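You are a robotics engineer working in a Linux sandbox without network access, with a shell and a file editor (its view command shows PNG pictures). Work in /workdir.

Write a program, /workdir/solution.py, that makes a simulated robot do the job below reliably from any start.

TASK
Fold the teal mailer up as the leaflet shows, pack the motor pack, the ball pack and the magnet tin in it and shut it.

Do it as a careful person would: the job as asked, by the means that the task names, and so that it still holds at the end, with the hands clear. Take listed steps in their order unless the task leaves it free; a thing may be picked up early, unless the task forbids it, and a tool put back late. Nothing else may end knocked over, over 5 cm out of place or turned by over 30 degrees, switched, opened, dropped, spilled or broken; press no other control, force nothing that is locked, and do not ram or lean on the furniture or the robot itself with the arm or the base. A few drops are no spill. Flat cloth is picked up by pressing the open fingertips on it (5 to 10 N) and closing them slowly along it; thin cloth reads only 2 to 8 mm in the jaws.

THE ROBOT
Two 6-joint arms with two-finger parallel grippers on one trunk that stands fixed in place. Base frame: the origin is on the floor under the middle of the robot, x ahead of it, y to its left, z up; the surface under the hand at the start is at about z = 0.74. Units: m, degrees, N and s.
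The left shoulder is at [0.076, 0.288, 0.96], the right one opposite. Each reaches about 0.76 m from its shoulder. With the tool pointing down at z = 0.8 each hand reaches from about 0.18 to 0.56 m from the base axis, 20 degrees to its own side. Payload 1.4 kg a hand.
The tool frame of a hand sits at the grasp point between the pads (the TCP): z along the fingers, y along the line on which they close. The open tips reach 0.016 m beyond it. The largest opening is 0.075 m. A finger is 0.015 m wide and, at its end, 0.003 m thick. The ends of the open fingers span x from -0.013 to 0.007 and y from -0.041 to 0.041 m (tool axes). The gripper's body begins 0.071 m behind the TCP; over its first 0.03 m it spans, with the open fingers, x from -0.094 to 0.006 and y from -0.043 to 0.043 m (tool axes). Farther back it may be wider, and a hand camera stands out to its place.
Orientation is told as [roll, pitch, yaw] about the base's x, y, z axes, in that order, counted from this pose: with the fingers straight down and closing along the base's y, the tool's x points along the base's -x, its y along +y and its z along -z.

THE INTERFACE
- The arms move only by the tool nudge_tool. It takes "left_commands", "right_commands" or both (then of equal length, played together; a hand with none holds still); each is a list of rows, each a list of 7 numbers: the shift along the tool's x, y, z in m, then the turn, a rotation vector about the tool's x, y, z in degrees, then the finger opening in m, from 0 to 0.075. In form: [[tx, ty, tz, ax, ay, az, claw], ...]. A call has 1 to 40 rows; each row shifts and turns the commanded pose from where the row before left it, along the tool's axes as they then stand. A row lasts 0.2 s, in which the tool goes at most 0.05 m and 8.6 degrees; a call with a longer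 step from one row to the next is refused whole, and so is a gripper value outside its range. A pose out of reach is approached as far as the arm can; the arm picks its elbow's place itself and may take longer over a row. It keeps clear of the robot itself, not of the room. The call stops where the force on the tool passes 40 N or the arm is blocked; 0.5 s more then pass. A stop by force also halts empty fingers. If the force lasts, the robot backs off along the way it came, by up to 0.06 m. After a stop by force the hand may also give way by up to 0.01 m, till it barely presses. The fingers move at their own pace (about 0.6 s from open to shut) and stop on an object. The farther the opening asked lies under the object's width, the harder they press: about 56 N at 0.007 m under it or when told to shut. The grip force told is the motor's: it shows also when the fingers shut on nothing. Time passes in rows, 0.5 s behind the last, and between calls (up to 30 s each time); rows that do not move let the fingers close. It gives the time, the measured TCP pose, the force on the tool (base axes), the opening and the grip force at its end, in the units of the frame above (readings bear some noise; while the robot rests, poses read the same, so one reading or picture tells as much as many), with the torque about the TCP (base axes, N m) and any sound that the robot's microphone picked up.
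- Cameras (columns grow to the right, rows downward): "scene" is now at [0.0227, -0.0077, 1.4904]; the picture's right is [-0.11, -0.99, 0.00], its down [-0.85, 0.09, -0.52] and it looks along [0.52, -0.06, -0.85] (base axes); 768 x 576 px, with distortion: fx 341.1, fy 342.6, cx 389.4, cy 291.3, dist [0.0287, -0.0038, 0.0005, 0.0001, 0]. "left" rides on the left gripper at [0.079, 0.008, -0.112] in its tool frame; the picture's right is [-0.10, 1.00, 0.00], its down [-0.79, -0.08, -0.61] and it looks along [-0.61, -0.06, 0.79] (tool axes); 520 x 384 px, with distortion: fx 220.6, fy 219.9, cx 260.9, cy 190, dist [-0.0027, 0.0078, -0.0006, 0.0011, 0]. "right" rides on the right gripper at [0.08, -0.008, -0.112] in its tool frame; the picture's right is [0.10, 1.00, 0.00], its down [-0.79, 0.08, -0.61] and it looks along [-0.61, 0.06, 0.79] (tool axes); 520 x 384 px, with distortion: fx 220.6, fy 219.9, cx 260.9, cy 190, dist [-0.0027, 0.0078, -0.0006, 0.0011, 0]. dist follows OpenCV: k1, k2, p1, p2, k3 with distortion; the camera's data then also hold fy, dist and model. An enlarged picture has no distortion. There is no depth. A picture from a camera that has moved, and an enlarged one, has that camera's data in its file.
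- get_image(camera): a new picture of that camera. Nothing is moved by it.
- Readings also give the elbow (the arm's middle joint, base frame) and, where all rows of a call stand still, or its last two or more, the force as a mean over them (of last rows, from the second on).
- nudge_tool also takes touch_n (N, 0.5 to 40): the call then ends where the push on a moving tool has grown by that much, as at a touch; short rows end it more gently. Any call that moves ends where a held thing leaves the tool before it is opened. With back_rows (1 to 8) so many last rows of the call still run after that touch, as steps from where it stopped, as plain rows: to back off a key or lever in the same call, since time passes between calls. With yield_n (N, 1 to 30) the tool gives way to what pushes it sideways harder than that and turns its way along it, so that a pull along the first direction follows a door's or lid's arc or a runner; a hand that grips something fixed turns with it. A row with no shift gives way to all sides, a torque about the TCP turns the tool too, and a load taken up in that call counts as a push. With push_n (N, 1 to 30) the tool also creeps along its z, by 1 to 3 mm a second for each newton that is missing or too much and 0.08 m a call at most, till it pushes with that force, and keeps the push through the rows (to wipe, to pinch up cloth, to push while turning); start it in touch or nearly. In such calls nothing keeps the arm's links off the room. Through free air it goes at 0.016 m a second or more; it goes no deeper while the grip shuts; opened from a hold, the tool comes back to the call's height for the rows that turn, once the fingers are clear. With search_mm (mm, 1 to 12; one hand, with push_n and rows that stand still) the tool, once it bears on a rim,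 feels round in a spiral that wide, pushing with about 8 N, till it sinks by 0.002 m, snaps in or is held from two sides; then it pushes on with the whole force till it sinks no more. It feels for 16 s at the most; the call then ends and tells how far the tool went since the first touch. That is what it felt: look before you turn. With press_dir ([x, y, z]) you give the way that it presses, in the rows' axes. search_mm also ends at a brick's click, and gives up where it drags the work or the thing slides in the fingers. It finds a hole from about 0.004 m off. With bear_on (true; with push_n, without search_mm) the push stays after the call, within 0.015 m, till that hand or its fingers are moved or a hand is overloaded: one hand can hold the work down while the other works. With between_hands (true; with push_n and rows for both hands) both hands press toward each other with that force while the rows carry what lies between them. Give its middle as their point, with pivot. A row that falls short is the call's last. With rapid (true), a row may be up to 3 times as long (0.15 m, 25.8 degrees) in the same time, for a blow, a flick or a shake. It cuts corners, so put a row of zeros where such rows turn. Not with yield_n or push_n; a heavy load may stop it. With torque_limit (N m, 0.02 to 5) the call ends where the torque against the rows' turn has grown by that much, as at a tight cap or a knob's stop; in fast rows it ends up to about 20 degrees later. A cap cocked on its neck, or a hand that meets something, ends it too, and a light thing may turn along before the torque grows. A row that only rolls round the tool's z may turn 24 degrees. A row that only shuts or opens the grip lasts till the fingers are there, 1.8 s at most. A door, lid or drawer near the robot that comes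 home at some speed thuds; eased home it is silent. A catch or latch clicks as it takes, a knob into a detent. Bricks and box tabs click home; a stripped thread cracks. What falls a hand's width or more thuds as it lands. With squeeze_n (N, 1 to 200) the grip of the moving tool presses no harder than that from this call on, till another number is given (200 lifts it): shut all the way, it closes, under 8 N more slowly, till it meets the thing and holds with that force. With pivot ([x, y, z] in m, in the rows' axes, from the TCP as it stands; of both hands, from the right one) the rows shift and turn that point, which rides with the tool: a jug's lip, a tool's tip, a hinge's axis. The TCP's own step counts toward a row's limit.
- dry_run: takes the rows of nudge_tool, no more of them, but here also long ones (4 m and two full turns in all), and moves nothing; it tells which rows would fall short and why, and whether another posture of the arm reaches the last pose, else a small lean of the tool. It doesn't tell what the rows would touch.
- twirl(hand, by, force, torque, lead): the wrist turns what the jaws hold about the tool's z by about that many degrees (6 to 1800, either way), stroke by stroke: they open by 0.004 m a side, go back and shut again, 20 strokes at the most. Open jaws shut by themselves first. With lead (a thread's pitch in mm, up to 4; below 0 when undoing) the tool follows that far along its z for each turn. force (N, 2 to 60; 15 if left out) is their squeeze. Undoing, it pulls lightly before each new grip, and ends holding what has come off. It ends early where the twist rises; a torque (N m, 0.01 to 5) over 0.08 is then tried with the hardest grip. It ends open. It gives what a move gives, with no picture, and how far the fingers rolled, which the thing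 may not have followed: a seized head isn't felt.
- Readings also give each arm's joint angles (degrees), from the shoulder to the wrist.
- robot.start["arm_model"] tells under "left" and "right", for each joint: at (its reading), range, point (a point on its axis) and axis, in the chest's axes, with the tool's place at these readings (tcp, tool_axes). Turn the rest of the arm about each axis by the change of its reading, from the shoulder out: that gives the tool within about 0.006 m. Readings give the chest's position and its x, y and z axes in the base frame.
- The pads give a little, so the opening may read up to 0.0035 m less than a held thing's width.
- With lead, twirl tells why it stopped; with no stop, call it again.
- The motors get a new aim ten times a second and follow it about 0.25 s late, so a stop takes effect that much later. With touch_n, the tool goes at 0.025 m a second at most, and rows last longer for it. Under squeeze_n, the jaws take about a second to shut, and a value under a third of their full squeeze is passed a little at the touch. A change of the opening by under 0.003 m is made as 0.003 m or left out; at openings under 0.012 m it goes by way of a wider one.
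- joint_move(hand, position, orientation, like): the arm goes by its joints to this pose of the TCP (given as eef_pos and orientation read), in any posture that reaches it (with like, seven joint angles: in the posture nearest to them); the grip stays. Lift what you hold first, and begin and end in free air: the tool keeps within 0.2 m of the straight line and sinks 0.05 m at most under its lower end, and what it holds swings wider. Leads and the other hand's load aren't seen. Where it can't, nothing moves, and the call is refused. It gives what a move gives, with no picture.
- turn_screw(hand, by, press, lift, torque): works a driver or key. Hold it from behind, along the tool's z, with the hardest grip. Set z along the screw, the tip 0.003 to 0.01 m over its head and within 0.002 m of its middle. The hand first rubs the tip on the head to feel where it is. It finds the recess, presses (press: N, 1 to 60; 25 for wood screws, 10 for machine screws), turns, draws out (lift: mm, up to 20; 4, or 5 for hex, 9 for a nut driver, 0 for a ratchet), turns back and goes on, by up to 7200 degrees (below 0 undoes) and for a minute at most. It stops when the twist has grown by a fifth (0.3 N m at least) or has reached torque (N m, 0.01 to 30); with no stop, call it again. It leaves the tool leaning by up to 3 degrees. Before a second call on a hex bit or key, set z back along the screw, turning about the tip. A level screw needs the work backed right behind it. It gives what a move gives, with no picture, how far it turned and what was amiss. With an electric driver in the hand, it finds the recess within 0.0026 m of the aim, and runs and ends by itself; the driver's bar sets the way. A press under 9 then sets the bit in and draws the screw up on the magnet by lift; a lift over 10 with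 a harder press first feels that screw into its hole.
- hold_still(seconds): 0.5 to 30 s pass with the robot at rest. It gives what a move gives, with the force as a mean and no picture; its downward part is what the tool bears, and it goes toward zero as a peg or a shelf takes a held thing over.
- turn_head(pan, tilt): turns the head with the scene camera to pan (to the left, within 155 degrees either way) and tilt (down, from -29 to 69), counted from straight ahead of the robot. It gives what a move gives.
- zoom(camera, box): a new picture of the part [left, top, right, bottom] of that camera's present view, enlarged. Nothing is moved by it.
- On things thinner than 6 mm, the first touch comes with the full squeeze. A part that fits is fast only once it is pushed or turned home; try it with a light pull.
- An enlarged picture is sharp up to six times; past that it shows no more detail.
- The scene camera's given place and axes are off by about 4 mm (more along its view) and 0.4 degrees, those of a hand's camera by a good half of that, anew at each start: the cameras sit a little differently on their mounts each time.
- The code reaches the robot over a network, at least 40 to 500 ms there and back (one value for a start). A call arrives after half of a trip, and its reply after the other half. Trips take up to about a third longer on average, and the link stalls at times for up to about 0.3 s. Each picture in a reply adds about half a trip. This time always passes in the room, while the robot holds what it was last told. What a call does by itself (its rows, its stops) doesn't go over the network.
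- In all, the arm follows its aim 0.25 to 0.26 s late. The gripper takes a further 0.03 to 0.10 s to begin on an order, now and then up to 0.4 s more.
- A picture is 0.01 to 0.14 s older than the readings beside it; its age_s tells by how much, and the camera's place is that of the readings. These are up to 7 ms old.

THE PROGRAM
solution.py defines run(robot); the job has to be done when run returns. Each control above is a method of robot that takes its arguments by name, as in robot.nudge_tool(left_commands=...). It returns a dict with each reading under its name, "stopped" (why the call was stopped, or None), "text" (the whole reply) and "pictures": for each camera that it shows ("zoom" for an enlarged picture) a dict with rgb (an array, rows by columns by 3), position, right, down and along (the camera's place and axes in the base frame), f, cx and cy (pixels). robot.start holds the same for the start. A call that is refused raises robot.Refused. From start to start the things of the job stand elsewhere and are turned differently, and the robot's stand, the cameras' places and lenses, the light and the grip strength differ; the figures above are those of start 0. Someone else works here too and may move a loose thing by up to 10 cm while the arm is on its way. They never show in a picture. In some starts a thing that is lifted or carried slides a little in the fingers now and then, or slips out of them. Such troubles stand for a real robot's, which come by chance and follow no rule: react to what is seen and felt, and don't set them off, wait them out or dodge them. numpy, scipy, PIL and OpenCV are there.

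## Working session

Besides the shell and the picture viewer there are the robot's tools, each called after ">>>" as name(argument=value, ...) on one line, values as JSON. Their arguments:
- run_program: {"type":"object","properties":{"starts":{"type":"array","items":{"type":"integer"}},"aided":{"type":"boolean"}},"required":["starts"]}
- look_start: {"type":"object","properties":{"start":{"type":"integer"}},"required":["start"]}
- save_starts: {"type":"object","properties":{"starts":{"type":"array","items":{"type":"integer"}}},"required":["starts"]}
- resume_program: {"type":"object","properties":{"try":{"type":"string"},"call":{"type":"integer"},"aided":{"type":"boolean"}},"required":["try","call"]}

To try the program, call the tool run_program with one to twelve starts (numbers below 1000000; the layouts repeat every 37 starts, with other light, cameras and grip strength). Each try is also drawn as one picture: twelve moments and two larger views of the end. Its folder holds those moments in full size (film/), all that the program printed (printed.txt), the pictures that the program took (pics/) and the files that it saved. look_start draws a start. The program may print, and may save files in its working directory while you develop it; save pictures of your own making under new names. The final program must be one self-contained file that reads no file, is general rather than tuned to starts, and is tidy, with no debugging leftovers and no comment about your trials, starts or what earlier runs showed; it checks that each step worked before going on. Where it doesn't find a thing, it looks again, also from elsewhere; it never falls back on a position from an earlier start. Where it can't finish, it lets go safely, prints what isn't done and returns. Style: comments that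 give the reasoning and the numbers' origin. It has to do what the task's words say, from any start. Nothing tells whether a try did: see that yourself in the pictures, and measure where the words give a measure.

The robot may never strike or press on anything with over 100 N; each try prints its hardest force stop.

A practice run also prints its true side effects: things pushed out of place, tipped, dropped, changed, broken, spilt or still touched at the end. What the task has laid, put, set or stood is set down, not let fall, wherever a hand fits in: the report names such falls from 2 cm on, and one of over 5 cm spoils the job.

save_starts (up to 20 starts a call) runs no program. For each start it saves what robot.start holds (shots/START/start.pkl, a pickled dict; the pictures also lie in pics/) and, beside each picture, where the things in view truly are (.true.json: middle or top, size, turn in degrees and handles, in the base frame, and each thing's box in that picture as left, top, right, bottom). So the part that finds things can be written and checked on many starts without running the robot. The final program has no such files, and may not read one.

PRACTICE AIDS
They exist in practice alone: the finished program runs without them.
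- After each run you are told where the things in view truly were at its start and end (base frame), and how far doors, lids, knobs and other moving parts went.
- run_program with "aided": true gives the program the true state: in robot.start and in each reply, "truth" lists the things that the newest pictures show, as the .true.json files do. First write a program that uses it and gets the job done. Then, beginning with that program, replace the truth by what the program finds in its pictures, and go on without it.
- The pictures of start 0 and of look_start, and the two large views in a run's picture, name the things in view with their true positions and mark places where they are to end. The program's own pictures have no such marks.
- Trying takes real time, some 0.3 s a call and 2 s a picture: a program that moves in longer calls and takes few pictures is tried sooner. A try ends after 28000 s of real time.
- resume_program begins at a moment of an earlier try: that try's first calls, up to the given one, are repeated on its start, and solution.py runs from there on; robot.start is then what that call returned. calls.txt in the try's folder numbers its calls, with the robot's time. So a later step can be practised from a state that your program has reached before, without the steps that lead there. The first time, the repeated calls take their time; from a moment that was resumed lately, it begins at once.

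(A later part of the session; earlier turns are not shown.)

>>> run_program(starts=[1,3,8,5,6,9,10,16], aided=true)

```text
start 1: the program ran to its end; ended at 723 s after 299 calls; force stops 0; side effects: none; picture: runs/070_start1/film.png
truly, at the start (base frame, m): teal mailer middle [0.441, -0.081, 0.741], turned -127.0 degrees; motor pack middle [0.447, 0.256, 0.749], turned 61.0 degrees; teal mailer inside top [0.444, -0.083, 0.743], turned -127.0 degrees; ball pack middle [0.568, 0.27, 0.748], turned 172.0 degrees; magnet tin middle [0.558, -0.366, 0.748], turned -84.0 degrees; teal mailer right inner wall middle [0.322, -0.24, 0.741], turned to 0.0 degrees (shut 90.0, open 0.0); teal mailer right wall top middle [0.343, -0.213, 0.741], turned to 0.0 degrees (shut 90.0, open 0.0); teal mailer right outer wall middle [0.363, -0.185, 0.741], turned to -0.0 degrees (shut 90.0, open 0.0); teal mailer right back ear middle [0.438, -0.226, 0.741], turned to 0.0 degrees (shut 90.0, open 0.0); teal mailer right lid wing middle [0.511, -0.27, 0.741], turned to 0.0 degrees (shut 90.0, open 0.0); teal mailer right front ear middle [0.303, -0.126, 0.741], turned to -0.0 degrees (shut 90.0, open 0.0)
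truly, at the end (base frame, m): teal mailer middle [0.388, -0.004, 0.741], turned -90.0 degrees; ball pack middle [0.385, -0.055, 0.751], turned 179.0 degrees; teal mailer right wall top middle [0.388, -0.099, 0.805], turned to 81.1 degrees (shut 90.0, open 0.0); teal mailer left wall top middle [0.388, 0.091, 0.805], turned to 81.4 degrees (shut 90.0, open 0.0); teal mailer right outer wall middle [0.388, -0.102, 0.773], turned to 89.6 degrees (shut 90.0, open 0.0); teal mailer left outer wall middle [0.388, 0.095, 0.773], turned to 89.6 degrees (shut 90.0, open 0.0); teal mailer right inner wall middle [0.388, -0.095, 0.775], turned to 98.2 degrees (shut 90.0, open 0.0); teal mailer right front ear middle [0.357, -0.099, 0.772], turned to 89.5 degrees (shut 90.0, open 0.0); teal mailer right lid wing middle [0.389, -0.091, 0.779], turned to 90.4 degrees (shut 90.0, open 0.0); teal mailer left inner wall middle [0.388, 0.087, 0.775], turned to 97.8 degrees (shut 90.0, open 0.0); teal mailer left front ear middle [0.358, 0.091, 0.772], turned to 89.5 degrees (shut 90.0, open 0.0); teal mailer left lid wing middle [0.389, 0.083, 0.779], turned to 90.3 degrees (shut 90.0, open 0.0); teal mailer lid middle [0.388, -0.004, 0.802], turned to 91.3 degrees (shut 90.0, open 0.0); teal mailer front wall middle [0.334, -0.004, 0.773], turned to 89.2 degrees (shut 90.0, open 0.0); teal mailer tuck flap middle [0.337, -0.004, 0.772], turned to 88.3 degrees (shut 90.0, open 0.0); teal mailer back wall middle [0.441, -0.004, 0.773], turned to 91.2 degrees (shut 90.0, open 0.0)
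truly, parts that move: teal mailer right inner wall turns from 90 (shut) to 0 (open) degrees: 0 at the start, 0 to 109.3 on the way, 98.2 at the end; teal mailer right wall top turns from 90 (shut) to 0 (open) degrees: 0 at the start, -0.4 to 99.4 on the way, 81.1 at the end; teal mailer right outer wall turns from 90 (shut) to 0 (open) degrees: -0 at the start, -0.1 to 90.4 on the way, 89.6 at the end; teal mailer right back ear turns from 90 (shut) to 0 (open) degrees: 0 at the start, -55 to 148.2 on the way, 89.5 at the end; teal mailer right lid wing turns from 90 (shut) to 0 (open) degrees: 0 at the start, 0 to 152.3 on the way, 90.4 at the end; teal mailer right front ear turns from 90 (shut) to 0 (open) degrees: -0 at the start, -34.5 to 150.6 on the way, 89.5 at the end; teal mailer left front ear turns from 90 (shut) to 0 (open) degrees: -0 at the start, -34.5 to 150.4 on the way, 89.5 at the end; teal mailer back wall turns from 90 (shut) to 0 (open) degrees: -0 at the start, -0 to 155.2 on the way, 91.2 at the end
DONE

start 3: the program ran to its end; ended at 739 s after 304 calls; force stops 0; side effects: none; picture: runs/070_start3/film.png
truly, at the start (base frame, m): teal mailer middle [0.462, -0.077, 0.741], turned -118.0 degrees; motor pack middle [0.397, 0.244, 0.749], turned -112.0 degrees; teal mailer inside top [0.465, -0.079, 0.743], turned -118.0 degrees; ball pack middle [0.487, 0.226, 0.748], turned 96.0 degrees; magnet tin middle [0.431, -0.411, 0.748], turned 149.0 degrees; teal mailer right front ear middle [0.332, -0.142, 0.741], turned to -0.0 degrees (shut 90.0, open 0.0); teal mailer right outer wall middle [0.401, -0.192, 0.741], turned to -0.0 degrees (shut 90.0, open 0.0); teal mailer right wall top middle [0.384,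 -0.222, 0.741], turned to 0.0 degrees (shut 90.0, open 0.0); teal mailer right inner wall middle [0.368, -0.253, 0.741], turned to 0.0 degrees (shut 90.0, open 0.0); teal mailer right back ear middle [0.48, -0.221, 0.741], turned to 0.0 degrees (shut 90.0, open 0.0); teal mailer front wall middle [0.386, -0.037, 0.741], turned to 0.0 degrees (shut 90.0, open 0.0); teal mailer back wall middle [0.537, -0.117, 0.741], turned to -0.0 degrees (shut 90.0, open 0.0); teal mailer left front ear middle [0.443, 0.068, 0.741], turned to -0.0 degrees (shut 90.0, open 0.0); teal mailer right lid wing middle [0.56, -0.254, 0.741], turned to 0.0 degrees (shut 90.0, open 0.0); teal mailer lid middle [0.611, -0.156, 0.741], turned to -0.0 degrees (shut 90.0, open 0.0); teal mailer left outer wall middle [0.523, 0.038, 0.741], turned to -0.0 degrees (shut 90.0, open 0.0)
truly, at the end (base frame, m): teal mailer middle [0.392, 0.009, 0.741], turned -88.0 degrees; ball pack middle [0.393, -0.042, 0.751], turned -178.0 degrees; teal mailer left wall top middle [0.389, 0.104, 0.805], turned to 81.8 degrees (shut 90.0, open 0.0); teal mailer right wall top middle [0.395, -0.086, 0.805], turned to 82.5 degrees (shut 90.0, open 0.0); teal mailer left outer wall middle [0.389, 0.107, 0.773], turned to 89.6 degrees (shut 90.0, open 0.0); teal mailer right outer wall middle [0.395, -0.09, 0.773], turned to 89.6 degrees (shut 90.0, open 0.0); teal mailer right front ear middle [0.365, -0.087, 0.772], turned to 89.5 degrees (shut 90.0, open 0.0); teal mailer left inner wall middle [0.39, 0.1, 0.775], turned to 97.5 degrees (shut 90.0, open 0.0); teal mailer left lid wing middle [0.391, 0.095, 0.779], turned to 90.6 degrees (shut 90.0, open 0.0); teal mailer left front ear middle [0.359, 0.103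, 0.772], turned to 89.5 degrees (shut 90.0, open 0.0); teal mailer right inner wall middle [0.395, -0.083, 0.774], turned to 96.8 degrees (shut 90.0, open 0.0); teal mailer right lid wing middle [0.396, -0.078, 0.779], turned to 91.3 degrees (shut 90.0, open 0.0); teal mailer lid middle [0.393, 0.009, 0.802], turned to 91.3 degrees (shut 90.0, open 0.0); teal mailer front wall middle [0.338, 0.007, 0.773], turned to 89.2 degrees (shut 90.0, open 0.0); teal mailer tuck flap middle [0.341, 0.007, 0.772], turned to 88.2 degrees (shut 90.0, open 0.0); teal mailer back wall middle [0.446, 0.01, 0.773], turned to 91.2 degrees (shut 90.0, open 0.0)
truly, parts that move: teal mailer right front ear turns from 90 (shut) to 0 (open) degrees: -0 at the start, -40.6 to 150.2 on the way, 89.5 at the end; teal mailer right outer wall turns from 90 (shut) to 0 (open) degrees: -0 at the start, -0.1 to 90 on the way, 89.6 at the end; teal mailer right wall top turns from 90 (shut) to 0 (open) degrees: 0 at the start, -0.5 to 98.1 on the way, 82.5 at the end; teal mailer right inner wall turns from 90 (shut) to 0 (open) degrees: 0 at the start, 0 to 107.2 on the way, 96.8 at the end; teal mailer right back ear turns from 90 (shut) to 0 (open) degrees: 0 at the start, -56.8 to 148 on the way, 89.5 at the end; teal mailer front wall turns from 90 (shut) to 0 (open) degrees: 0 at the start, 0 to 151.4 on the way, 89.2 at the end; teal mailer back wall turns from 90 (shut) to 0 (open) degrees: -0 at the start, -0 to 155.7 on the way, 91.2 at the end; teal mailer left front ear turns from 90 (shut) to 0 (open) degrees: -0 at the start, -40.6 to 151.7 on the way, 89.5 at the end
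DONE

start 8: the program ran to its end; ended at 730 s after 295 calls; force stops 0; side effects: none; picture: runs/070_start8/film.png
truly, at the start (base frame, m): teal mailer middle [0.471, -0.128, 0.741], turned -61.0 degrees; motor pack middle [0.368, 0.263, 0.749], turned 98.0 degrees; teal mailer inside top [0.474, -0.126, 0.743], turned -61.0 degrees; ball pack middle [0.5, 0.264, 0.748], turned 3.0 degrees; magnet tin middle [0.457, -0.38, 0.748], turned 27.0 degrees; teal mailer front wall middle [0.397, -0.17, 0.741], turned to 0.0 degrees (shut 90.0, open 0.0); teal mailer right front ear middle [0.456, -0.273, 0.741], turned to -0.0 degrees (shut 90.0, open 0.0); teal mailer left front ear middle [0.339, -0.066, 0.741], turned to -0.0 degrees (shut 90.0, open 0.0); teal mailer right outer wall middle [0.535, -0.241, 0.741], turned to -0.0 degrees (shut 90.0, open 0.0); teal mailer left outer wall middle [0.407, -0.015, 0.741], turned to -0.0 degrees (shut 90.0, open 0.0); teal mailer right wall top middle [0.552, -0.272, 0.741], turned to 0.0 degrees (shut 90.0, open 0.0); teal mailer left inner wall middle [0.373, 0.046, 0.741], turned to 0.0 degrees (shut 90.0, open 0.0); teal mailer back wall middle [0.545, -0.086, 0.741], turned to -0.0 degrees (shut 90.0, open 0.0); teal mailer left wall top middle [0.39, 0.016, 0.741], turned to 0.0 degrees (shut 90.0, open 0.0); teal mailer right inner wall middle [0.568, -0.301, 0.741], turned to 0.0 degrees (shut 90.0, open 0.0); teal mailer right back ear middle [0.602, -0.19, 0.741], turned to 0.0 degrees (shut 90.0, open 0.0)
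truly, at the end (base frame, m): teal mailer middle [0.378, 0.001, 0.741], turned -90.0 degrees; ball pack middle [0.38, -0.052, 0.751], turned 0.0 degrees; teal mailer left wall top middle [0.378, 0.096, 0.805], turned to 82.2 degrees (shut 90.0, open 0.0); teal mailer right wall top middle [0.379, -0.094, 0.805], turned to 82.2 degrees (shut 90.0, open 0.0); teal mailer left outer wall middle [0.378, 0.1, 0.773], turned to 89.6 degrees (shut 90.0, open 0.0); teal mailer right outer wall middle [0.379, -0.097, 0.773], turned to 89.6 degrees (shut 90.0, open 0.0); teal mailer left front ear middle [0.348, 0.096, 0.772], turned to 89.5 degrees (shut 90.0, open 0.0); teal mailer left inner wall middle [0.378, 0.093, 0.774], turned to 97.1 degrees (shut 90.0, open 0.0); teal mailer left lid wing middle [0.379, 0.087, 0.779], turned to 92.9 degrees (shut 90.0, open 0.0); teal mailer right front ear middle [0.348, -0.094, 0.772], turned to 89.5 degrees (shut 90.0, open 0.0); teal mailer right inner wall middle [0.379, -0.09, 0.774], turned to 97.1 degrees (shut 90.0, open 0.0); teal mailer right lid wing middle [0.38, -0.086, 0.779], turned to 89.2 degrees (shut 90.0, open 0.0); teal mailer lid middle [0.379, 0.001, 0.802], turned to 91.4 degrees (shut 90.0, open 0.0); teal mailer front wall middle [0.324, 0.001, 0.773], turned to 89.2 degrees (shut 90.0, open 0.0); teal mailer tuck flap middle [0.327, 0.001, 0.772], turned to 88.2 degrees (shut 90.0, open 0.0); teal mailer back wall middle [0.432, 0.001, 0.773], turned to 91.2 degrees (shut 90.0, open 0.0)
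truly, parts that move: teal mailer front wall turns from 90 (shut) to 0 (open) degrees: 0 at the start, 0 to 149.9 on the way, 89.2 at the end; teal mailer right front ear turns from 90 (shut) to 0 (open) degrees: -0 at the start, -34.2 to 147 on the way, 89.5 at the end; teal mailer left front ear turns from 90 (shut) to 0 (open) degrees: -0 at the start, -34.2 to 151.1 on the way, 89.5 at the end; teal mailer right outer wall turns from 90 (shut) to 0 (open) degrees: -0 at the start, -0.2 to 90 on the way, 89.6 at the end; teal mailer left outer wall turns from 90 (shut) to 0 (open) degrees: -0 at the start, -0.1 to 90.3 on the way, 89.6 at the end; teal mailer right wall top turns from 90 (shut) to 0 (open) degrees: 0 at the start, -0.5 to 98.2 on the way, 82.2 at the end; teal mailer left inner wall turns from 90 (shut) to 0 (open) degrees: 0 at the start, 0 to 110.4 on the way, 97.1 at the end; teal mailer back wall turns from 90 (shut) to 0 (open) degrees: -0 at the start, -0 to 157.3 on the way, 91.2 at the end
DONE

start 5: the program ran to its end; ended at 776 s after 316 calls; force stops 0; side effects: none; picture: runs/070_start5/film.png
truly, at the start (base frame, m): teal mailer middle [0.346, -0.131, 0.741], turned -116.0 degrees; motor pack middle [0.314, 0.3, 0.749], turned -179.0 degrees; teal mailer inside top [0.35, -0.133, 0.743], turned -116.0 degrees; ball pack middle [0.446, 0.282, 0.748], turned -17.0 degrees; magnet tin middle [0.37, -0.382, 0.748], turned -37.0 degrees; teal mailer left front ear middle [0.323, 0.012, 0.741], turned to -0.0 degrees (shut 90.0, open 0.0); teal mailer left wall top middle [0.419, 0.017, 0.741], turned to 0.0 degrees (shut 90.0, open 0.0); teal mailer left inner wall middle [0.433, 0.048, 0.741], turned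 to 0.0 degrees (shut 90.0, open 0.0); teal mailer left outer wall middle [0.403, -0.014, 0.741], turned to -0.0 degrees (shut 90.0, open 0.0); teal mailer front wall middle [0.27, -0.094, 0.741], turned to 0.0 degrees (shut 90.0, open 0.0); teal mailer right front ear middle [0.219, -0.201, 0.741], turned to -0.0 degrees (shut 90.0, open 0.0); teal mailer right outer wall middle [0.29, -0.248, 0.741], turned to -0.0 degrees (shut 90.0, open 0.0); teal mailer back wall middle [0.423, -0.169, 0.741], turned to -0.0 degrees (shut 90.0, open 0.0); teal mailer left back ear middle [0.474, -0.061, 0.741], turned to 0.0 degrees (shut 90.0, open 0.0); teal mailer right wall top middle [0.274, -0.28, 0.741], turned to 0.0 degrees (shut 90.0, open 0.0); teal mailer right back ear middle [0.37, -0.275, 0.741], turned to 0.0 degrees (shut 90.0, open 0.0)
truly, at the end (base frame, m): teal mailer middle [0.391, 0.004, 0.741], turned -90.0 degrees; ball pack middle [0.392, -0.047, 0.751], turned 0.0 degrees; teal mailer left wall top middle [0.391, 0.099, 0.805], turned to 81.9 degrees (shut 90.0, open 0.0); teal mailer right wall top middle [0.392, -0.092, 0.805], turned to 81.2 degrees (shut 90.0, open 0.0); teal mailer left outer wall middle [0.391, 0.102, 0.773], turned to 89.6 degrees (shut 90.0, open 0.0); teal mailer right outer wall middle [0.392, -0.095, 0.773], turned to 89.6 degrees (shut 90.0, open 0.0); teal mailer left front ear middle [0.36, 0.099, 0.772], turned to 89.5 degrees (shut 90.0, open 0.0); teal mailer left inner wall middle [0.391, 0.095, 0.774], turned to 97.3 degrees (shut 90.0, open 0.0); teal mailer right front ear middle [0.361, -0.092, 0.772], turned to 89.5 degrees (shut 90.0, open 0.0); teal mailer right inner wall middle [0.392, -0.088, 0.775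], turned to 98.0 degrees (shut 90.0, open 0.0); teal mailer left lid wing middle [0.392, 0.09, 0.779], turned to 90.9 degrees (shut 90.0, open 0.0); teal mailer right lid wing middle [0.393, -0.084, 0.779], turned to 89.4 degrees (shut 90.0, open 0.0); teal mailer lid middle [0.392, 0.004, 0.802], turned to 91.3 degrees (shut 90.0, open 0.0); teal mailer front wall middle [0.337, 0.003, 0.773], turned to 89.2 degrees (shut 90.0, open 0.0); teal mailer tuck flap middle [0.34, 0.003, 0.772], turned to 88.3 degrees (shut 90.0, open 0.0); teal mailer back wall middle [0.445, 0.004, 0.773], turned to 91.2 degrees (shut 90.0, open 0.0)
truly, parts that move: teal mailer left front ear turns from 90 (shut) to 0 (open) degrees: -0 at the start, -35.6 to 147.6 on the way, 89.5 at the end; teal mailer left wall top turns from 90 (shut) to 0 (open) degrees: 0 at the start, -0.7 to 98.5 on the way, 81.9 at the end; teal mailer left inner wall turns from 90 (shut) to 0 (open) degrees: 0 at the start, 0 to 106.8 on the way, 97.3 at the end; teal mailer left outer wall turns from 90 (shut) to 0 (open) degrees: -0 at the start, -0.1 to 89.9 on the way, 89.6 at the end; teal mailer front wall turns from 90 (shut) to 0 (open) degrees: 0 at the start, 0 to 150.2 on the way, 89.2 at the end; teal mailer right front ear turns from 90 (shut) to 0 (open) degrees: -0 at the start, -35.6 to 145.3 on the way, 89.5 at the end; teal mailer right outer wall turns from 90 (shut) to 0 (open) degrees: -0 at the start, -0 to 90 on the way, 89.6 at the end; teal mailer back wall turns from 90 (shut) to 0 (open) degrees: -0 at the start, -0 to 151.5 on the way, 91.2 at the end
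DONE

start 6: the program ran to its end; ended at 338 s after 151 calls; force stops 0; side effects: mailer back is still touched; picture: runs/070_start6/film.png
truly, at the start (base frame, m): teal mailer middle [0.361, -0.106, 0.741], turned -83.0 degrees; motor pack middle [0.34, 0.275, 0.749], turned 1.0 degrees; teal mailer inside top [0.365, -0.105, 0.743], turned -83.0 degrees; ball pack middle [0.473, 0.265, 0.748], turned 164.0 degrees; magnet tin middle [0.396, -0.403, 0.748], turned 25.0 degrees; teal mailer left inner wall middle [0.338, 0.092, 0.741], turned to 0.0 degrees (shut 90.0, open 0.0); teal mailer front wall middle [0.276, -0.116, 0.741], turned to 0.0 degrees (shut 90.0, open 0.0); teal mailer left wall top middle [0.342, 0.058, 0.741], turned to 0.0 degrees (shut 90.0, open 0.0); teal mailer left outer wall middle [0.346, 0.023, 0.741], turned to -0.0 degrees (shut 90.0, open 0.0); teal mailer right front ear middle [0.291, -0.233, 0.741], turned to -0.0 degrees (shut 90.0, open 0.0); teal mailer left front ear middle [0.264, 0.003, 0.741], turned to -0.0 degrees (shut 90.0, open 0.0); teal mailer right outer wall middle [0.376, -0.235, 0.741], turned to -0.0 degrees (shut 90.0, open 0.0); teal mailer left back ear middle [0.431, 0.022, 0.741], turned to 0.0 degrees (shut 90.0, open 0.0); teal mailer back wall middle [0.446, -0.096, 0.741], turned to -0.0 degrees (shut 90.0, open 0.0); teal mailer right wall top middle [0.38, -0.269, 0.741], turned to 0.0 degrees (shut 90.0, open 0.0); teal mailer right back ear middle [0.458, -0.214, 0.741], turned to 0.0 degrees (shut 90.0, open 0.0)
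truly, at the end (base frame, m): teal mailer middle [0.372, -0.005, 0.741], turned -90.0 degrees; motor pack middle [0.362, 0.38, 0.749], turned -15.0 degrees; teal mailer inside top [0.376, -0.005, 0.743], turned -90.0 degrees; ball pack middle [0.54, 0.259, 0.748], turned -150.0 degrees; teal mailer back wall middle [0.458, -0.005, 0.741], turned to -0.0 degrees (shut 90.0, open 0.0); teal mailer lid middle [0.542, -0.004, 0.741], turned to 0.1 degrees (shut 90.0, open 0.0); teal mailer left back ear middle [0.456, 0.114, 0.742], turned to 0.1 degrees (shut 90.0, open 0.0); teal mailer right back ear middle [0.457, -0.124, 0.742], turned to 0.1 degrees (shut 90.0, open 0.0); teal mailer right front ear middle [0.289, -0.124, 0.742], turned to 0.0 degrees (shut 90.0, open 0.0); teal mailer left lid wing middle [0.541, 0.106, 0.742], turned to 0.1 degrees (shut 90.0, open 0.0); teal mailer right lid wing middle [0.542, -0.115, 0.742], turned to 0.1 degrees (shut 90.0, open 0.0); teal mailer tuck flap middle [0.622, -0.004, 0.742], turned to -0.0 degrees (shut 90.0, open 0.0); teal mailer left outer wall middle [0.372, 0.125, 0.742], turned to 0.0 degrees (shut 90.0, open 0.0); teal mailer right outer wall middle [0.373, -0.135, 0.742], turned to 0.0 degrees (shut 90.0, open 0.0); teal mailer front wall middle [0.287, -0.006, 0.742], turned to -0.0 degrees (shut 90.0, open 0.0); teal mailer right wall top middle [0.373, -0.17, 0.742], turned to 0.4 degrees (shut 90.0, open 0.0)
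truly, parts that move: teal mailer left inner wall turns from 90 (shut) to 0 (open) degrees: 0 at the start, 0 to 0 on the way, -0 at the end; teal mailer front wall turns from 90 (shut) to 0 (open) degrees: 0 at the start, 0 to 1.1 on the way, -0 at the end; teal mailer left wall top turns from 90 (shut) to 0 (open) degrees: 0 at the start, 0 to 0.5 on the way, 0.5 at the end; teal mailer left outer wall turns from 90 (shut) to 0 (open) degrees: -0 at the start, -0 to 0.1 on the way, 0 at the end; teal mailer right front ear turns from 90 (shut) to 0 (open) degrees: -0 at the start, -0 to 0.1 on the way, 0 at the end; teal mailer left front ear turns from 90 (shut) to 0 (open) degrees: -0 at the start, -0 to 0.1 on the way, 0.1 at the end; teal mailer right outer wall turns from 90 (shut) to 0 (open) degrees: -0 at the start, -0 to 0.1 on the way, 0 at the end; teal mailer left back ear turns from 90 (shut) to 0 (open) degrees: 0 at the start, 0 to 0.1 on the way, 0.1 at the end
 recent call last):
  File "solution.py", line 1813, in run
    (exp if 'exp' in globals() else Job.work)(s); print('DONE')
    ~~~~~~~~~~~~~~~~~~~~~~~~~~~~~~~~~~~~~~~~~^^^
  File "solution.py", line 1715, in work
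    raise Trouble(f'could not {name}')
<run_path>.Trouble: could not raise the bottom

start 9: the program ran to its end; ended at 682 s after 314 calls; force stops 0; side effects: none; picture: runs/070_start9/film.png
truly, at the start (base frame, m): teal mailer middle [0.421, -0.079, 0.741], turned -132.0 degrees; motor pack middle [0.365, 0.208, 0.749], turned 6.0 degrees; teal mailer inside top [0.424, -0.082, 0.743], turned -132.0 degrees; ball pack middle [0.513, 0.239, 0.748], turned -109.0 degrees; magnet tin middle [0.422, -0.421, 0.748], turned -165.0 degrees; teal mailer right outer wall middle [0.334, -0.176, 0.741], turned to 0.0 degrees (shut 90.0, open 0.0); teal mailer right wall top middle [0.311, -0.202, 0.741], turned to -0.0 degrees (shut 90.0, open 0.0); teal mailer right inner wall middle [0.288, -0.228, 0.741], turned to -0.0 degrees (shut 90.0, open 0.0); teal mailer right back ear middle [0.405, -0.224, 0.741], turned to -0.0 degrees (shut 90.0, open 0.0); teal mailer right front ear middle [0.279, -0.112, 0.741], turned to 0.0 degrees (shut 90.0, open 0.0); teal mailer left front ear middle [0.437, 0.066, 0.741], turned to -0.0 degrees (shut 90.0, open 0.0); teal mailer front wall middle [0.357, -0.022, 0.741], turned to 0.0 degrees (shut 90.0, open 0.0); teal mailer right lid wing middle [0.474, -0.274, 0.741], turned to 0.0 degrees (shut 90.0, open 0.0); teal mailer back wall middle [0.485, -0.136, 0.741], turned to -0.0 degrees (shut 90.0, open 0.0); teal mailer lid middle [0.547, -0.192, 0.741], turned to 0.0 degrees (shut 90.0, open 0.0); teal mailer left outer wall middle [0.507, 0.018, 0.741], turned to 0.0 degrees (shut 90.0, open 0.0)
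truly, at the end (base frame, m): teal mailer middle [0.379, -0.275, 0.741], turned -137.0 degrees; motor pack middle [0.377, 0.383, 0.749], turned -15.0 degrees; teal mailer inside top [0.381, -0.278, 0.743], turned -137.0 degrees; ball pack middle [0.513, 0.239, 0.748], turned -109.0 degrees; magnet tin middle [0.422, -0.421, 0.748], turned -165.0 degrees; teal mailer right lid wing middle [0.335, -0.389, 0.857], turned to 0.1 degrees (shut 90.0, open 0.0); teal mailer tuck flap middle [0.414, -0.313, 0.937], turned to -0.1 degrees (shut 90.0, open 0.0); teal mailer lid middle [0.415, -0.313, 0.857], turned to 0.1 degrees (shut 90.0, open 0.0); teal mailer right back ear middle [0.329, -0.362, 0.771], turned to 87.3 degrees (shut 90.0, open 0.0); teal mailer right front ear middle [0.288, -0.319, 0.772], turned to 87.3 degrees (shut 90.0, open 0.0); teal mailer right outer wall middle [0.284, -0.364, 0.741], turned to -0.0 degrees (shut 90.0, open 0.0); teal mailer right wall top middle [0.259, -0.388, 0.742], turned to 0.1 degrees (shut 90.0, open 0.0); teal mailer back wall middle [0.416, -0.314, 0.773], turned to 90.5 degrees (shut 90.0, open 0.0); teal mailer right inner wall middle [0.234, -0.412, 0.742], turned to 0.3 degrees (shut 90.0, open 0.0); teal mailer front wall middle [0.341, -0.235, 0.773], turned to 89.8 degrees (shut 90.0, open 0.0); teal mailer left lid wing middle [0.495, -0.237, 0.857], turned to 0.1 degrees (shut 90.0, open 0.0)
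truly, parts that move: teal mailer right outer wall turns from 90 (shut) to 0 (open) degrees: 0 at the start, -0.1 to 2.7 on the way, -0 at the end; teal mailer right wall top turns from 90 (shut) to 0 (open) degrees: -0 at the start, -0.6 to 0.5 on the way, 0.1 at the end; teal mailer right inner wall turns from 90 (shut) to 0 (open) degrees: -0 at the start, -0 to 0.7 on the way, 0.3 at the end; teal mailer right back ear turns from 90 (shut) to 0 (open) degrees: -0 at the start, -54.5 to 147.1 on the way, 87.3 at the end; teal mailer right front ear turns from 90 (shut) to 0 (open) degrees: 0 at the start, -40.2 to 147.6 on the way, 87.3 at the end; teal mailer left front ear turns from 90 (shut) to 0 (open) degrees: -0 at the start, -40.2 to 148.8 on the way, 89.5 at the end; teal mailer front wall turns from 90 (shut) to 0 (open) degrees: 0 at the start, -0.6 to 151.4 on the way, 89.8 at the end; teal mailer right lid wing turns from 90 (shut) to 0 (open) degrees: 0 at the start, 0 to 0.1 on the way, 0.1 at the end
Trying to fold the right side: the mailer is not as it was expected
Trying to fold the right side: the left hand cannot reach [ 405. -190.   71.]
Trying to fold the right side: the left hand cannot reach [ 404. -189.   71.]
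Trying to fold the right side: the left hand cannot reach [ 403. -187.   71.]
cent call last):
  File "solution.py", line 1813, in run
    (exp if 'exp' in globals() else Job.work)(s); print('DONE')
    ~~~~~~~~~~~~~~~~~~~~~~~~~~~~~~~~~~~~~~~~~^^^
  File "solution.py", line 1715, in work
    raise Trouble(f'could not {name}')
<run_path>.Trouble: could not fold the right side

start 10: the program ran to its end; ended at 453 s after 203 calls; force stops 1, the hardest at 43 N; side effects: none; picture: runs/070_start10/film.png
truly, at the start (base frame, m): teal mailer middle [0.465, -0.09, 0.741], turned -69.0 degrees; motor pack middle [0.436, 0.247, 0.749], turned 51.0 degrees; teal mailer inside top [0.468, -0.088, 0.743], turned -69.0 degrees; ball pack middle [0.539, 0.246, 0.748], turned -30.0 degrees; magnet tin middle [0.491, -0.409, 0.748], turned -66.0 degrees; teal mailer front wall middle [0.385, -0.121, 0.741], turned to 0.0 degrees (shut 90.0, open 0.0); teal mailer left inner wall middle [0.392, 0.096, 0.741], turned to 0.0 degrees (shut 90.0, open 0.0); teal mailer left wall top middle [0.404, 0.064, 0.741], turned to 0.0 degrees (shut 90.0, open 0.0); teal mailer left front ear middle [0.343, -0.01, 0.741], turned to -0.0 degrees (shut 90.0, open 0.0); teal mailer right front ear middle [0.43, -0.231, 0.741], turned to -0.0 degrees (shut 90.0, open 0.0); teal mailer left outer wall middle [0.417, 0.031, 0.741], turned to -0.0 degrees (shut 90.0, open 0.0); teal mailer right outer wall middle [0.512, -0.211, 0.741], turned to -0.0 degrees (shut 90.0, open 0.0); teal mailer left back ear middle [0.5, 0.052, 0.741], turned to 0.0 degrees (shut 90.0, open 0.0); teal mailer right wall top middle [0.525, -0.243, 0.741], turned to 0.0 degrees (shut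 90.0, open 0.0); teal mailer back wall middle [0.544, -0.058, 0.741], turned to -0.0 degrees (shut 90.0, open 0.0); teal mailer right inner wall middle [0.538, -0.275, 0.741], turned to 0.0 degrees (shut 90.0, open 0.0)
truly, at the end (base frame, m): teal mailer middle [0.493, -0.195, 0.795], turned -124.0 degrees; motor pack middle [0.489, 0.349, 0.749], turned 30.0 degrees; teal mailer inside top [0.494, -0.196, 0.792], turned -124.0 degrees; ball pack middle [0.539, 0.246, 0.748], turned -30.0 degrees; magnet tin middle [0.493, -0.414, 0.748], turned -71.0 degrees; teal mailer right inner wall middle [0.381, -0.359, 0.795], turned to -0.0 degrees (shut 90.0, open 0.0); teal mailer right wall top middle [0.4, -0.331, 0.795], turned to 0.4 degrees (shut 90.0, open 0.0); teal mailer right outer wall middle [0.42, -0.303, 0.795], turned to -1.3 degrees (shut 90.0, open 0.0); teal mailer right front ear middle [0.464, -0.29, 0.825], turned to 88.8 degrees (shut 90.0, open 0.0); teal mailer right back ear middle [0.465, -0.291, 0.765], turned to 89.0 degrees (shut 90.0, open 0.0); teal mailer front wall middle [0.519, -0.212, 0.848], turned to 92.3 degrees (shut 90.0, open 0.0); teal mailer right lid wing middle [0.528, -0.351, 0.742], turned to 0.2 degrees (shut 90.0, open 0.0); teal mailer back wall middle [0.52, -0.213, 0.741], turned to 89.8 degrees (shut 90.0, open 0.0); teal mailer lid middle [0.589, -0.259, 0.742], turned to 0.0 degrees (shut 90.0, open 0.0); teal mailer tuck flap middle [0.656, -0.304, 0.742], turned to 0.7 degrees (shut 90.0, open 0.0); teal mailer left outer wall middle [0.565, -0.087, 0.795], turned to -0.7 degrees (shut 90.0, open 0.0)
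truly, parts that move: teal mailer front wall turns from 90 (shut) to 0 (open) degrees: 0 at the start, 0 to 152.1 on the way, 92.3 at the end; teal mailer left inner wall turns from 90 (shut) to 0 (open) degrees: 0 at the start, 0 to 0.8 on the way, 0.6 at the end; teal mailer left wall top turns from 90 (shut) to 0 (open) degrees: 0 at the start, -0.7 to 0.5 on the way, -0.6 at the end; teal mailer left front ear turns from 90 (shut) to 0 (open) degrees: -0 at the start, -43.1 to 149.4 on the way, 88.7 at the end; teal mailer right front ear turns from 90 (shut) to 0 (open) degrees: -0 at the start, -43.1 to 149.7 on the way, 88.8 at the end; teal mailer left outer wall turns from 90 (shut) to 0 (open) degrees: -0 at the start, -0.7 to 0.8 on the way, -0.7 at the end; teal mailer right outer wall turns from 90 (shut) to 0 (open) degrees: -0 at the start, -1.4 to 0.8 on the way, -1.3 at the end; teal mailer left back ear turns from 90 (shut) to 0 (open) degrees: 0 at the start, -28.4 to 147.1 on the way, 87.3 at the end
Trying to straighten the back wall: stopped in row 15 (right hand): the force on the tool passed its limit at 43 N (the readings are from after the stop); the commanded pose is now the measured one
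Trying to stand the front wall up: the left hand cannot reach [668. -91.  56.]
Trying to stand the front wall up: the left hand cannot reach [668. -90.  56.]
 call last):
  File "solution.py", line 1813, in run
    (exp if 'exp' in globals() else Job.work)(s); print('DONE')
    ~~~~~~~~~~~~~~~~~~~~~~~~~~~~~~~~~~~~~~~~~^^^
  File "solution.py", line 1715, in work
    raise Trouble(f'could not {name}')
<run_path>.Trouble: could not stand the front wall up

start 16: the program ran to its end; ended at 769 s after 323 calls; force stops 0; side effects: none; picture: runs/070_start16/film.png
truly, at the start (base frame, m): teal mailer middle [0.42, 0.022, 0.741], turned -75.0 degrees; motor pack middle [0.406, 0.326, 0.749], turned 81.0 degrees; teal mailer inside top [0.424, 0.023, 0.743], turned -75.0 degrees; ball pack middle [0.538, 0.325, 0.748], turned 117.0 degrees; magnet tin middle [0.438, -0.264, 0.748], turned 77.0 degrees; teal mailer left inner wall middle [0.368, 0.215, 0.741], turned to 0.0 degrees (shut 90.0, open 0.0); teal mailer right front ear middle [0.37, -0.114, 0.741], turned to -0.0 degrees (shut 90.0, open 0.0); teal mailer left wall top middle [0.377, 0.181, 0.741], turned to 0.0 degrees (shut 90.0, open 0.0); teal mailer front wall middle [0.338, 0.0, 0.741], turned to 0.0 degrees (shut 90.0, open 0.0); teal mailer left outer wall middle [0.386, 0.148, 0.741], turned to -0.0 degrees (shut 90.0, open 0.0); teal mailer left front ear middle [0.308, 0.115, 0.741], turned to -0.0 degrees (shut 90.0, open 0.0); teal mailer right outer wall middle [0.454, -0.103, 0.741], turned to -0.0 degrees (shut 90.0, open 0.0); teal mailer right wall top middle [0.463, -0.137, 0.741], turned to 0.0 degrees (shut 90.0, open 0.0); teal mailer left back ear middle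 [0.47, 0.159, 0.741], turned to 0.0 degrees (shut 90.0, open 0.0); teal mailer right inner wall middle [0.472, -0.17, 0.741], turned to 0.0 degrees (shut 90.0, open 0.0); teal mailer right back ear middle [0.533, -0.07, 0.741], turned to 0.0 degrees (shut 90.0, open 0.0)
truly, at the end (base frame, m): teal mailer middle [0.402, 0.003, 0.741], turned -90.0 degrees; ball pack middle [0.4, -0.049, 0.751], turned 179.0 degrees; teal mailer left wall top middle [0.403, 0.098, 0.805], turned to 81.5 degrees (shut 90.0, open 0.0); teal mailer right wall top middle [0.402, -0.092, 0.805], turned to 81.2 degrees (shut 90.0, open 0.0); teal mailer left outer wall middle [0.403, 0.101, 0.773], turned to 89.6 degrees (shut 90.0, open 0.0); teal mailer right outer wall middle [0.402, -0.096, 0.773], turned to 89.6 degrees (shut 90.0, open 0.0); teal mailer left front ear middle [0.372, 0.098, 0.772], turned to 89.5 degrees (shut 90.0, open 0.0); teal mailer left inner wall middle [0.403, 0.094, 0.775], turned to 97.7 degrees (shut 90.0, open 0.0); teal mailer left lid wing middle [0.404, 0.089, 0.779], turned to 91.6 degrees (shut 90.0, open 0.0); teal mailer right front ear middle [0.372, -0.092, 0.772], turned to 89.5 degrees (shut 90.0, open 0.0); teal mailer right inner wall middle [0.402, -0.089, 0.775], turned to 98.0 degrees (shut 90.0, open 0.0); teal mailer right lid wing middle [0.403, -0.084, 0.779], turned to 90.9 degrees (shut 90.0, open 0.0); teal mailer lid middle [0.403, 0.003, 0.802], turned to 91.3 degrees (shut 90.0, open 0.0); teal mailer front wall middle [0.348, 0.003, 0.773], turned to 89.2 degrees (shut 90.0, open 0.0); teal mailer tuck flap middle [0.351, 0.003, 0.772], turned to 88.3 degrees (shut 90.0, open 0.0); teal mailer back wall middle [0.456, 0.003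, 0.773], turned to 91.2 degrees (shut 90.0, open 0.0)
truly, parts that move: teal mailer left inner wall turns from 90 (shut) to 0 (open) degrees: 0 at the start, 0 to 110.2 on the way, 97.7 at the end; teal mailer right front ear turns from 90 (shut) to 0 (open) degrees: -0 at the start, -43 to 146.3 on the way, 89.5 at the end; teal mailer left wall top turns from 90 (shut) to 0 (open) degrees: 0 at the start, -0.8 to 98.7 on the way, 81.5 at the end; teal mailer front wall turns from 90 (shut) to 0 (open) degrees: 0 at the start, 0 to 152.1 on the way, 89.2 at the end; teal mailer left outer wall turns from 90 (shut) to 0 (open) degrees: -0 at the start, -0.5 to 90 on the way, 89.6 at the end; teal mailer left front ear turns from 90 (shut) to 0 (open) degrees: -0 at the start, -43 to 148.4 on the way, 89.5 at the end; teal mailer right outer wall turns from 90 (shut) to 0 (open) degrees: -0 at the start, -0 to 90.2 on the way, 89.6 at the end; teal mailer right wall top turns from 90 (shut) to 0 (open) degrees: 0 at the start, -0.3 to 98 on the way, 81.2 at the end
DONE
```

```bash
cd /workdir; dev/sm 070
```

```text
== 070_start1
Cal0 CleTab40 LayMaiStr52 LayMaiStr60 RaiBot68 Fro77 StaBac88 [F 76/69] StaFro99 RigBacEar105 RigBacEar116 RigFroEar120 LefBacEar124 LefBacEar137 LefFroEar141 StrBac145 LefSid158 cc RigSid177 
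   !! 191 stopped in row 6 (right hand): the held thing left the tool; the commanded pose is now the measured one
 cc FinThi201 Mot212 Bal225 MagTin238 {moto [-50.   2.] 0 m2.8 ball [50.  5.] 1 m4.3 magn [-1. -2.] 3 m0.3} RigWin251 LefWin261 CreTuc275 ShuLid283 Non299 
   END #299 real 593 s
== 070_start10
Cal0 CleTab40 LayMaiStr52 LayMaiStr60 LayMaiStr68 RaiBot76 Fro85 StaBac96 StaFro107 RigBacEar113 RigBacEar124 RigFroEar128 LefBacEar132 LefBacEar145 LefFroEar149 StrBac153 
   !! 157 stopped in row 9 (right hand): the held thing left the tool; the commanded pose is now the measured one
   !! 163 stopped in row 15 (right hand): the force on the tool passed its limit at 43 N (the readings are from after the stop); the commanded pose is now the measured one
   PRINT Trying to straighten the back wall: stopped in row 15 (right hand): the force on the tool passed its limit at 43 N (the readings are from after the stop); the comma
 TakSto163 [F 56/92 B 110/90 LFE -2/89 LBE 2/87 RFE -2/89 RW 41/0] StaFro177 
   PRINT Trying to stand the front wall up: the left hand cannot reach [668. -91.  56.]
 TakSto177 [F 56/92 B 110/90 LFE -2/89 LBE 43/87 RFE -2/89 RW 32/0] StaFro190 
   PRINT Trying to stand the front wall up: the left hand cannot reach [668. -90.  56.]
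 TakSto190 [F 56/92 B 110/90 LFE -2/89 LBE 43/87 RFE -3/89 RW 32/0] StaFro203 
   PRINT  call last):
   END #203 real 375 s
== 070_start16
Cal0 CleTab40 CleTab52 LayMaiStr64 LayMaiStr71 RaiBot79 RaiBot90 Fro97 StaBac108 StaFro119 RigBacEar125 RigBacEar136 RigFroEar140 LefBacEar144 LefBacEar157 LefFroEar161 StrBac165 LefSid178 cc RigSid197 cc FinThi218 Mot228 Bal241 MagTin254 {moto [-48.   4.] 1 m2.3 ball [50.  5.] 1 m3.6 magn [0. 2.] 3 m0.5} RigWin267 LefWin277 CreTuc291 CreTuc299 ShuLid307 Non323 
   END #323 real 645 s
== 070_start3
Cal0 CleTab40 CleTab52 LayMaiStr64 LayMaiStr71 RaiBot77 Fro86 StaBac97 [F 75/68] StaFro108 RigBacEar114 RigBacEar125 RigFroEar129 LefBacEar133 LefBacEar146 LefFroEar150 StrBac154 LefSid167 cc RigSid186 cc FinThi207 Mot217 Bal230 MagTin243 {moto [-50.   3.] 0 m2.3 ball [50.  6.] 2 m3.6 magn [-2. -5.] 2 m0.5} RigWin256 LefWin266 CreTuc280 ShuLid288 Non304 
   END #304 real 584 s
== 070_start5
Cal0 CleTab40 CleTab52 LayMaiStr64 LayMaiStr72 RaiBot80 RaiBot91 Fro98 StaBac109 StaFro120 RigBacEar126 RigBacEar137 RigFroEar141 LefBacEar145 LefBacEar158 LefFroEar162 StrBac166 LefSid179 cc RigSid198 cc FinThi219 Mot229 Bal242 MagTin255 {moto [-51.   3.] -1 m2.2 ball [50.  5.] 2 m3.2 magn [2. 3.] 1 m0.3} RigWin268 LefWin278 CreTuc292 ShuLid300 [TK 38/49] Non316 
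   END #316 real 627 s
== 070_start6
Cal0 CleTab40 CleTab52 LayMaiStr64 LayMaiStr72 RaiBot79 RaiBot90 RaiBot99 RaiBot108 RaiBot116 RaiBot125 RaiBot134 RaiBot143 RaiBot151 
   PRINT  recent call last):
   END #151 real 227 s
== 070_start8
Cal0 CleTab40 LayMaiStr52 LayMaiStr60 RaiBot68 Fro77 StaBac88 [F 74/65] StaFro99 RigBacEar105 RigBacEar116 RigFroEar120 LefBacEar124 LefBacEar137 LefFroEar141 StrBac145 LefSid158 cc RigSid177 cc FinThi198 Mot208 Bal221 MagTin234 {moto [-48.   1.] 1 m2.5 ball [52.  5.] 2 m2.3 magn [2. 2.] 2 m0.4} RigWin247 LefWin257 CreTuc271 ShuLid279 Non295 
   END #295 real 610 s
== 070_start9
Cal0 CleTab40 LayMaiStr52 LayMaiStr60 LayMaiStr68 RaiBot75 Fro84 StaBac95 StaFro106 RigBacEar112 RigBacEar123 RigFroEar127 LefBacEar131 LefBacEar144 LefFroEar148 StrBac152 LefSid165 cc RigSid184 
   ~LOOKFAIL #189 box [389.3 -6.5 -2. ] true-est [16.7 -261.5 -45. ] tilt 37 F 88 B 90 RFE 89 RBE 89
   PRINT Trying to fold the right side: the mailer is not as it was expected
 TakSto189 RigSid218 
   PRINT Trying to fold the right side: the left hand cannot reach [ 405. -190.   71.]
 TakSto219 RigSid250 
   PRINT Trying to fold the right side: the left hand cannot reach [ 404. -189.   71.]
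 TakSto251 RigSid282 
   PRINT Trying to fold the right side: the left hand cannot reach [ 403. -187.   71.]
 TakSto283 RigSid314 
   PRINT cent call last):
   END #314 real 534 s
```

```bash
cd /workdir; W=170 dev/lg 070_start9 | sed -n '/STEP fold the left side/,/STEP take stock/p' | tail -18;  W=170 dev/lg 070_start10 | sed -n '/STEP fold the left front ear/,/STEP take stock/p'; W=150 dev/lg 070_start6 | sed -n '/STEP raise the bottom #79/,/STEP raise the bottom #108/p'
```

```text
roll_side:1385 #176 | l [78 -5 38] e[-3.3 0.9 0.9] f[1 0 -3] g37.4
fold_side:1392 #177 | l [82 -2 20] e[-4.6 4.5 2.3] f[1 -1 1] g26.2
fold_side:1394 #178 | l [91 -1 20] e[-4.2 5.2 2.5] f[1 -1 0] g8.4
fold_side:1396 #179 | l [90 -1 20] e[-4.3 5.1 2.5] f[1 -1 0] g9.1
   !! 180 heard: click, click
fold_side:1397 #180 | l [91 -1 10] e[-3.4 5. 0.5] f[1 -2 -7] g9.5
fold_side:1398 #181 | l [96 -4 15] e[1.3 1.9 -1.3] f[0 -3 7] g26.2
fold_side:1401 #182 | l [93 -49 82] e[-1.4 0.1 -0.7] f[0 -1 3] g26.2
fold_side:1402 #183 | l [270 -11 191] e[-0.1 -0.6 0.7] f[-1 -1 -2]
  ~247/300 #184 box [389.3 -6.5 -2. ] true-est [-6.3 3.5 1. ] tilt 0 F 88 B 90 LO 89 LT 80 LI 99 RFE 89 RBE 89
STEP fold the right side #184 t=514
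let_go:1118 #185 | r [34 -56 29] e[-1.9 1.8 2.6] f[-2 1 -4] g2.1
let_go:1119 #186 | r [35 -56 28] e[-0.9 1.7 2.3] f[-3 1 -5] g24.1
let_go:1120 #187 | r [80 -53 65] e[1. 3.5 -3.1] f[6 -1 10] g24.1
let_go:1121 #188 | r [270 -11 189] e[0.3 -0.8 -0.8] f[0 0 2] g1.8
  ~LOOKFAIL #189 box [389.3 -6.5 -2. ] true-est [16.7 -261.5 -45. ] tilt 37 F 88 B 90 RFE 89 RBE 89
PRINT Trying to fold the right side: the mailer is not as it was expected
STEP take stock #189 t=522
STEP fold the left front ear in #149 t=372
swing:1328 #150 | l [69 -34 28] e[0.1 -6.2 0.3] f[-1 -1 -1]
swing:1331 #152 | l [180 -42 87] e[1.9 -1.5 -1.4] f[0 0 -1]
  ~321/377 #153 box [388.9 1.2 -0.1] true-est [-6.9 0.8 -0.9] tilt 0 F 89 B 77 LFE 90 LBE 88 RFE 90 RBE 90
STEP straighten the back wall #153 t=393
let_go:1118 #154 | r [32 -56 29] e[-2.8 0.7 2. ] f[1 0 0] g2.3
let_go:1119 #155 | r [33 -57 28] e[-1.8 -0.1 1. ] f[1 0 1] g24.1
let_go:1120 #156 | r [77 -57 67] e[-1.7 0.6 -1.5] f[5 -1 7] g24.1
   !! 157 stopped in row 9 (right hand): the held thing left the tool; the commanded pose is now the measured one
let_go:1121 #159 | r [269 -11 189] e[-0.5 -1.5 -1. ] f[1 0 2]
straighten_back:1361 #161 | l [269 -9 190] e[-1. 1.4 -0.1] f[1 0 1]
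   !! 163 stopped in row 15 (right hand): the force on the tool passed its limit at 43 N (the readings are from after the stop); the commanded pose is now the measured on
press_on:1089 #163 | r [177 63 35] e[0. 0. 0.] f[0 0 0] g19.9
PRINT Trying to straighten the back wall: stopped in row 15 (right hand): the force on the tool passed its limit at 43 N (the readings are from after the stop); the comma
STEP take stock #163 t=410
STEP raise the bottom #79 t=128
press_on:1089 #80 | l [-10 90 5] e[-0.5 -0.7 -1.5] f[1 1 -9]
press_on:1091 #81 | l [-10 90 3] e[0.7 -0.4 -2.9] f[0 0 -19]
  ~402/462 #82 box [367. -4.9 0.3] true-est [5. -0.1 -0.3] tilt 0
catch_edge:1216 #83 | r [26 -122 5] e[0.9 0.4 1.7] f[-7 1 -13]
catch_edge:1219 #84 | r [18 -87 16] e[-7.5 32. 9.7] f[-4 2 -7]
catch_edge:1223 #85 | r [17 -86 6] e[-8.3 32.2 10.7] f[-6 3 -12]
catch_edge:1223 #86 | r [17 -87 6] e[-8.6 31.9 11.2] f[-8 4 -14]
catch_edge:1230 #87 | r [21 -69 83] e[-4.5 30. 7.5] f[-2 1 -4]
catch_edge:1233 #89 | r [115 -128 103] e[-0.3 -0.8 1.2] f[-3 0 -6]
  ~335/386 #90 box [367. -4.8 0.3] true-est [5. -0.2 -0.3] tilt 0
STEP raise the bottom #90 t=163
  ~336/386 #91 box [367. -4.9 0.3] true-est [5. -0.1 -0.3] tilt 0
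catch_edge:1216 #92 | r [26 -123 5] e[1. -0.2 1.7] f[-7 1 -13]
catch_edge:1219 #93 | r [17 -88 15] e[-8.1 31. 8.9] f[-1 1 -2]
catch_edge:1223 #94 | r [17 -86 8] e[-7.6 32.1 11.6] f[-10 5 -19]
catch_edge:1223 #95 | r [17 -87 6] e[-8.4 31.5 11.9] f[-11 5 -20]
catch_edge:1230 #96 | r [22 -66 82] e[-2.8 33. 8.1] f[-3 1 -6]
catch_edge:1233 #98 | r [115 -128 103] e[0. -0.6 1.9] f[-5 1 -10]
  ~337/387 #99 box [367. -4.9 0.3] true-est [5. -0.1 -0.3] tilt 0
STEP raise the bottom #99 t=188
  ~335/384 #100 box [367. -4.9 0.3] true-est [5. -0.1 -0.3] tilt 0
catch_edge:1216 #101 | r [26 -124 4] e[0.5 -1.6 0.7] f[-3 0 -7]
catch_edge:1219 #102 | r [26 -113 6] e[1. 5.3 1.5] f[-5 8 -9]
catch_edge:1223 #103 | r [26 -113 5] e[1. 5.5 2.6] f[-8 9 -15]
catch_edge:1223 #104 | r [26 -113 5] e[0.8 5.1 3.4] f[-11 9 -19]
catch_edge:1230 #105 | r [22 -68 89] e[-2.9 31.4 7.6] f[-3 1 -6]
catch_edge:1233 #107 | r [117 -128 109] e[2. -0.3 0.3] f[-2 1 -4]
  ~337/388 #108 box [367. -4.8 0.3] true-est [5. -0.2 -0.3] tilt 0
STEP raise the bottom #108 t=214
```

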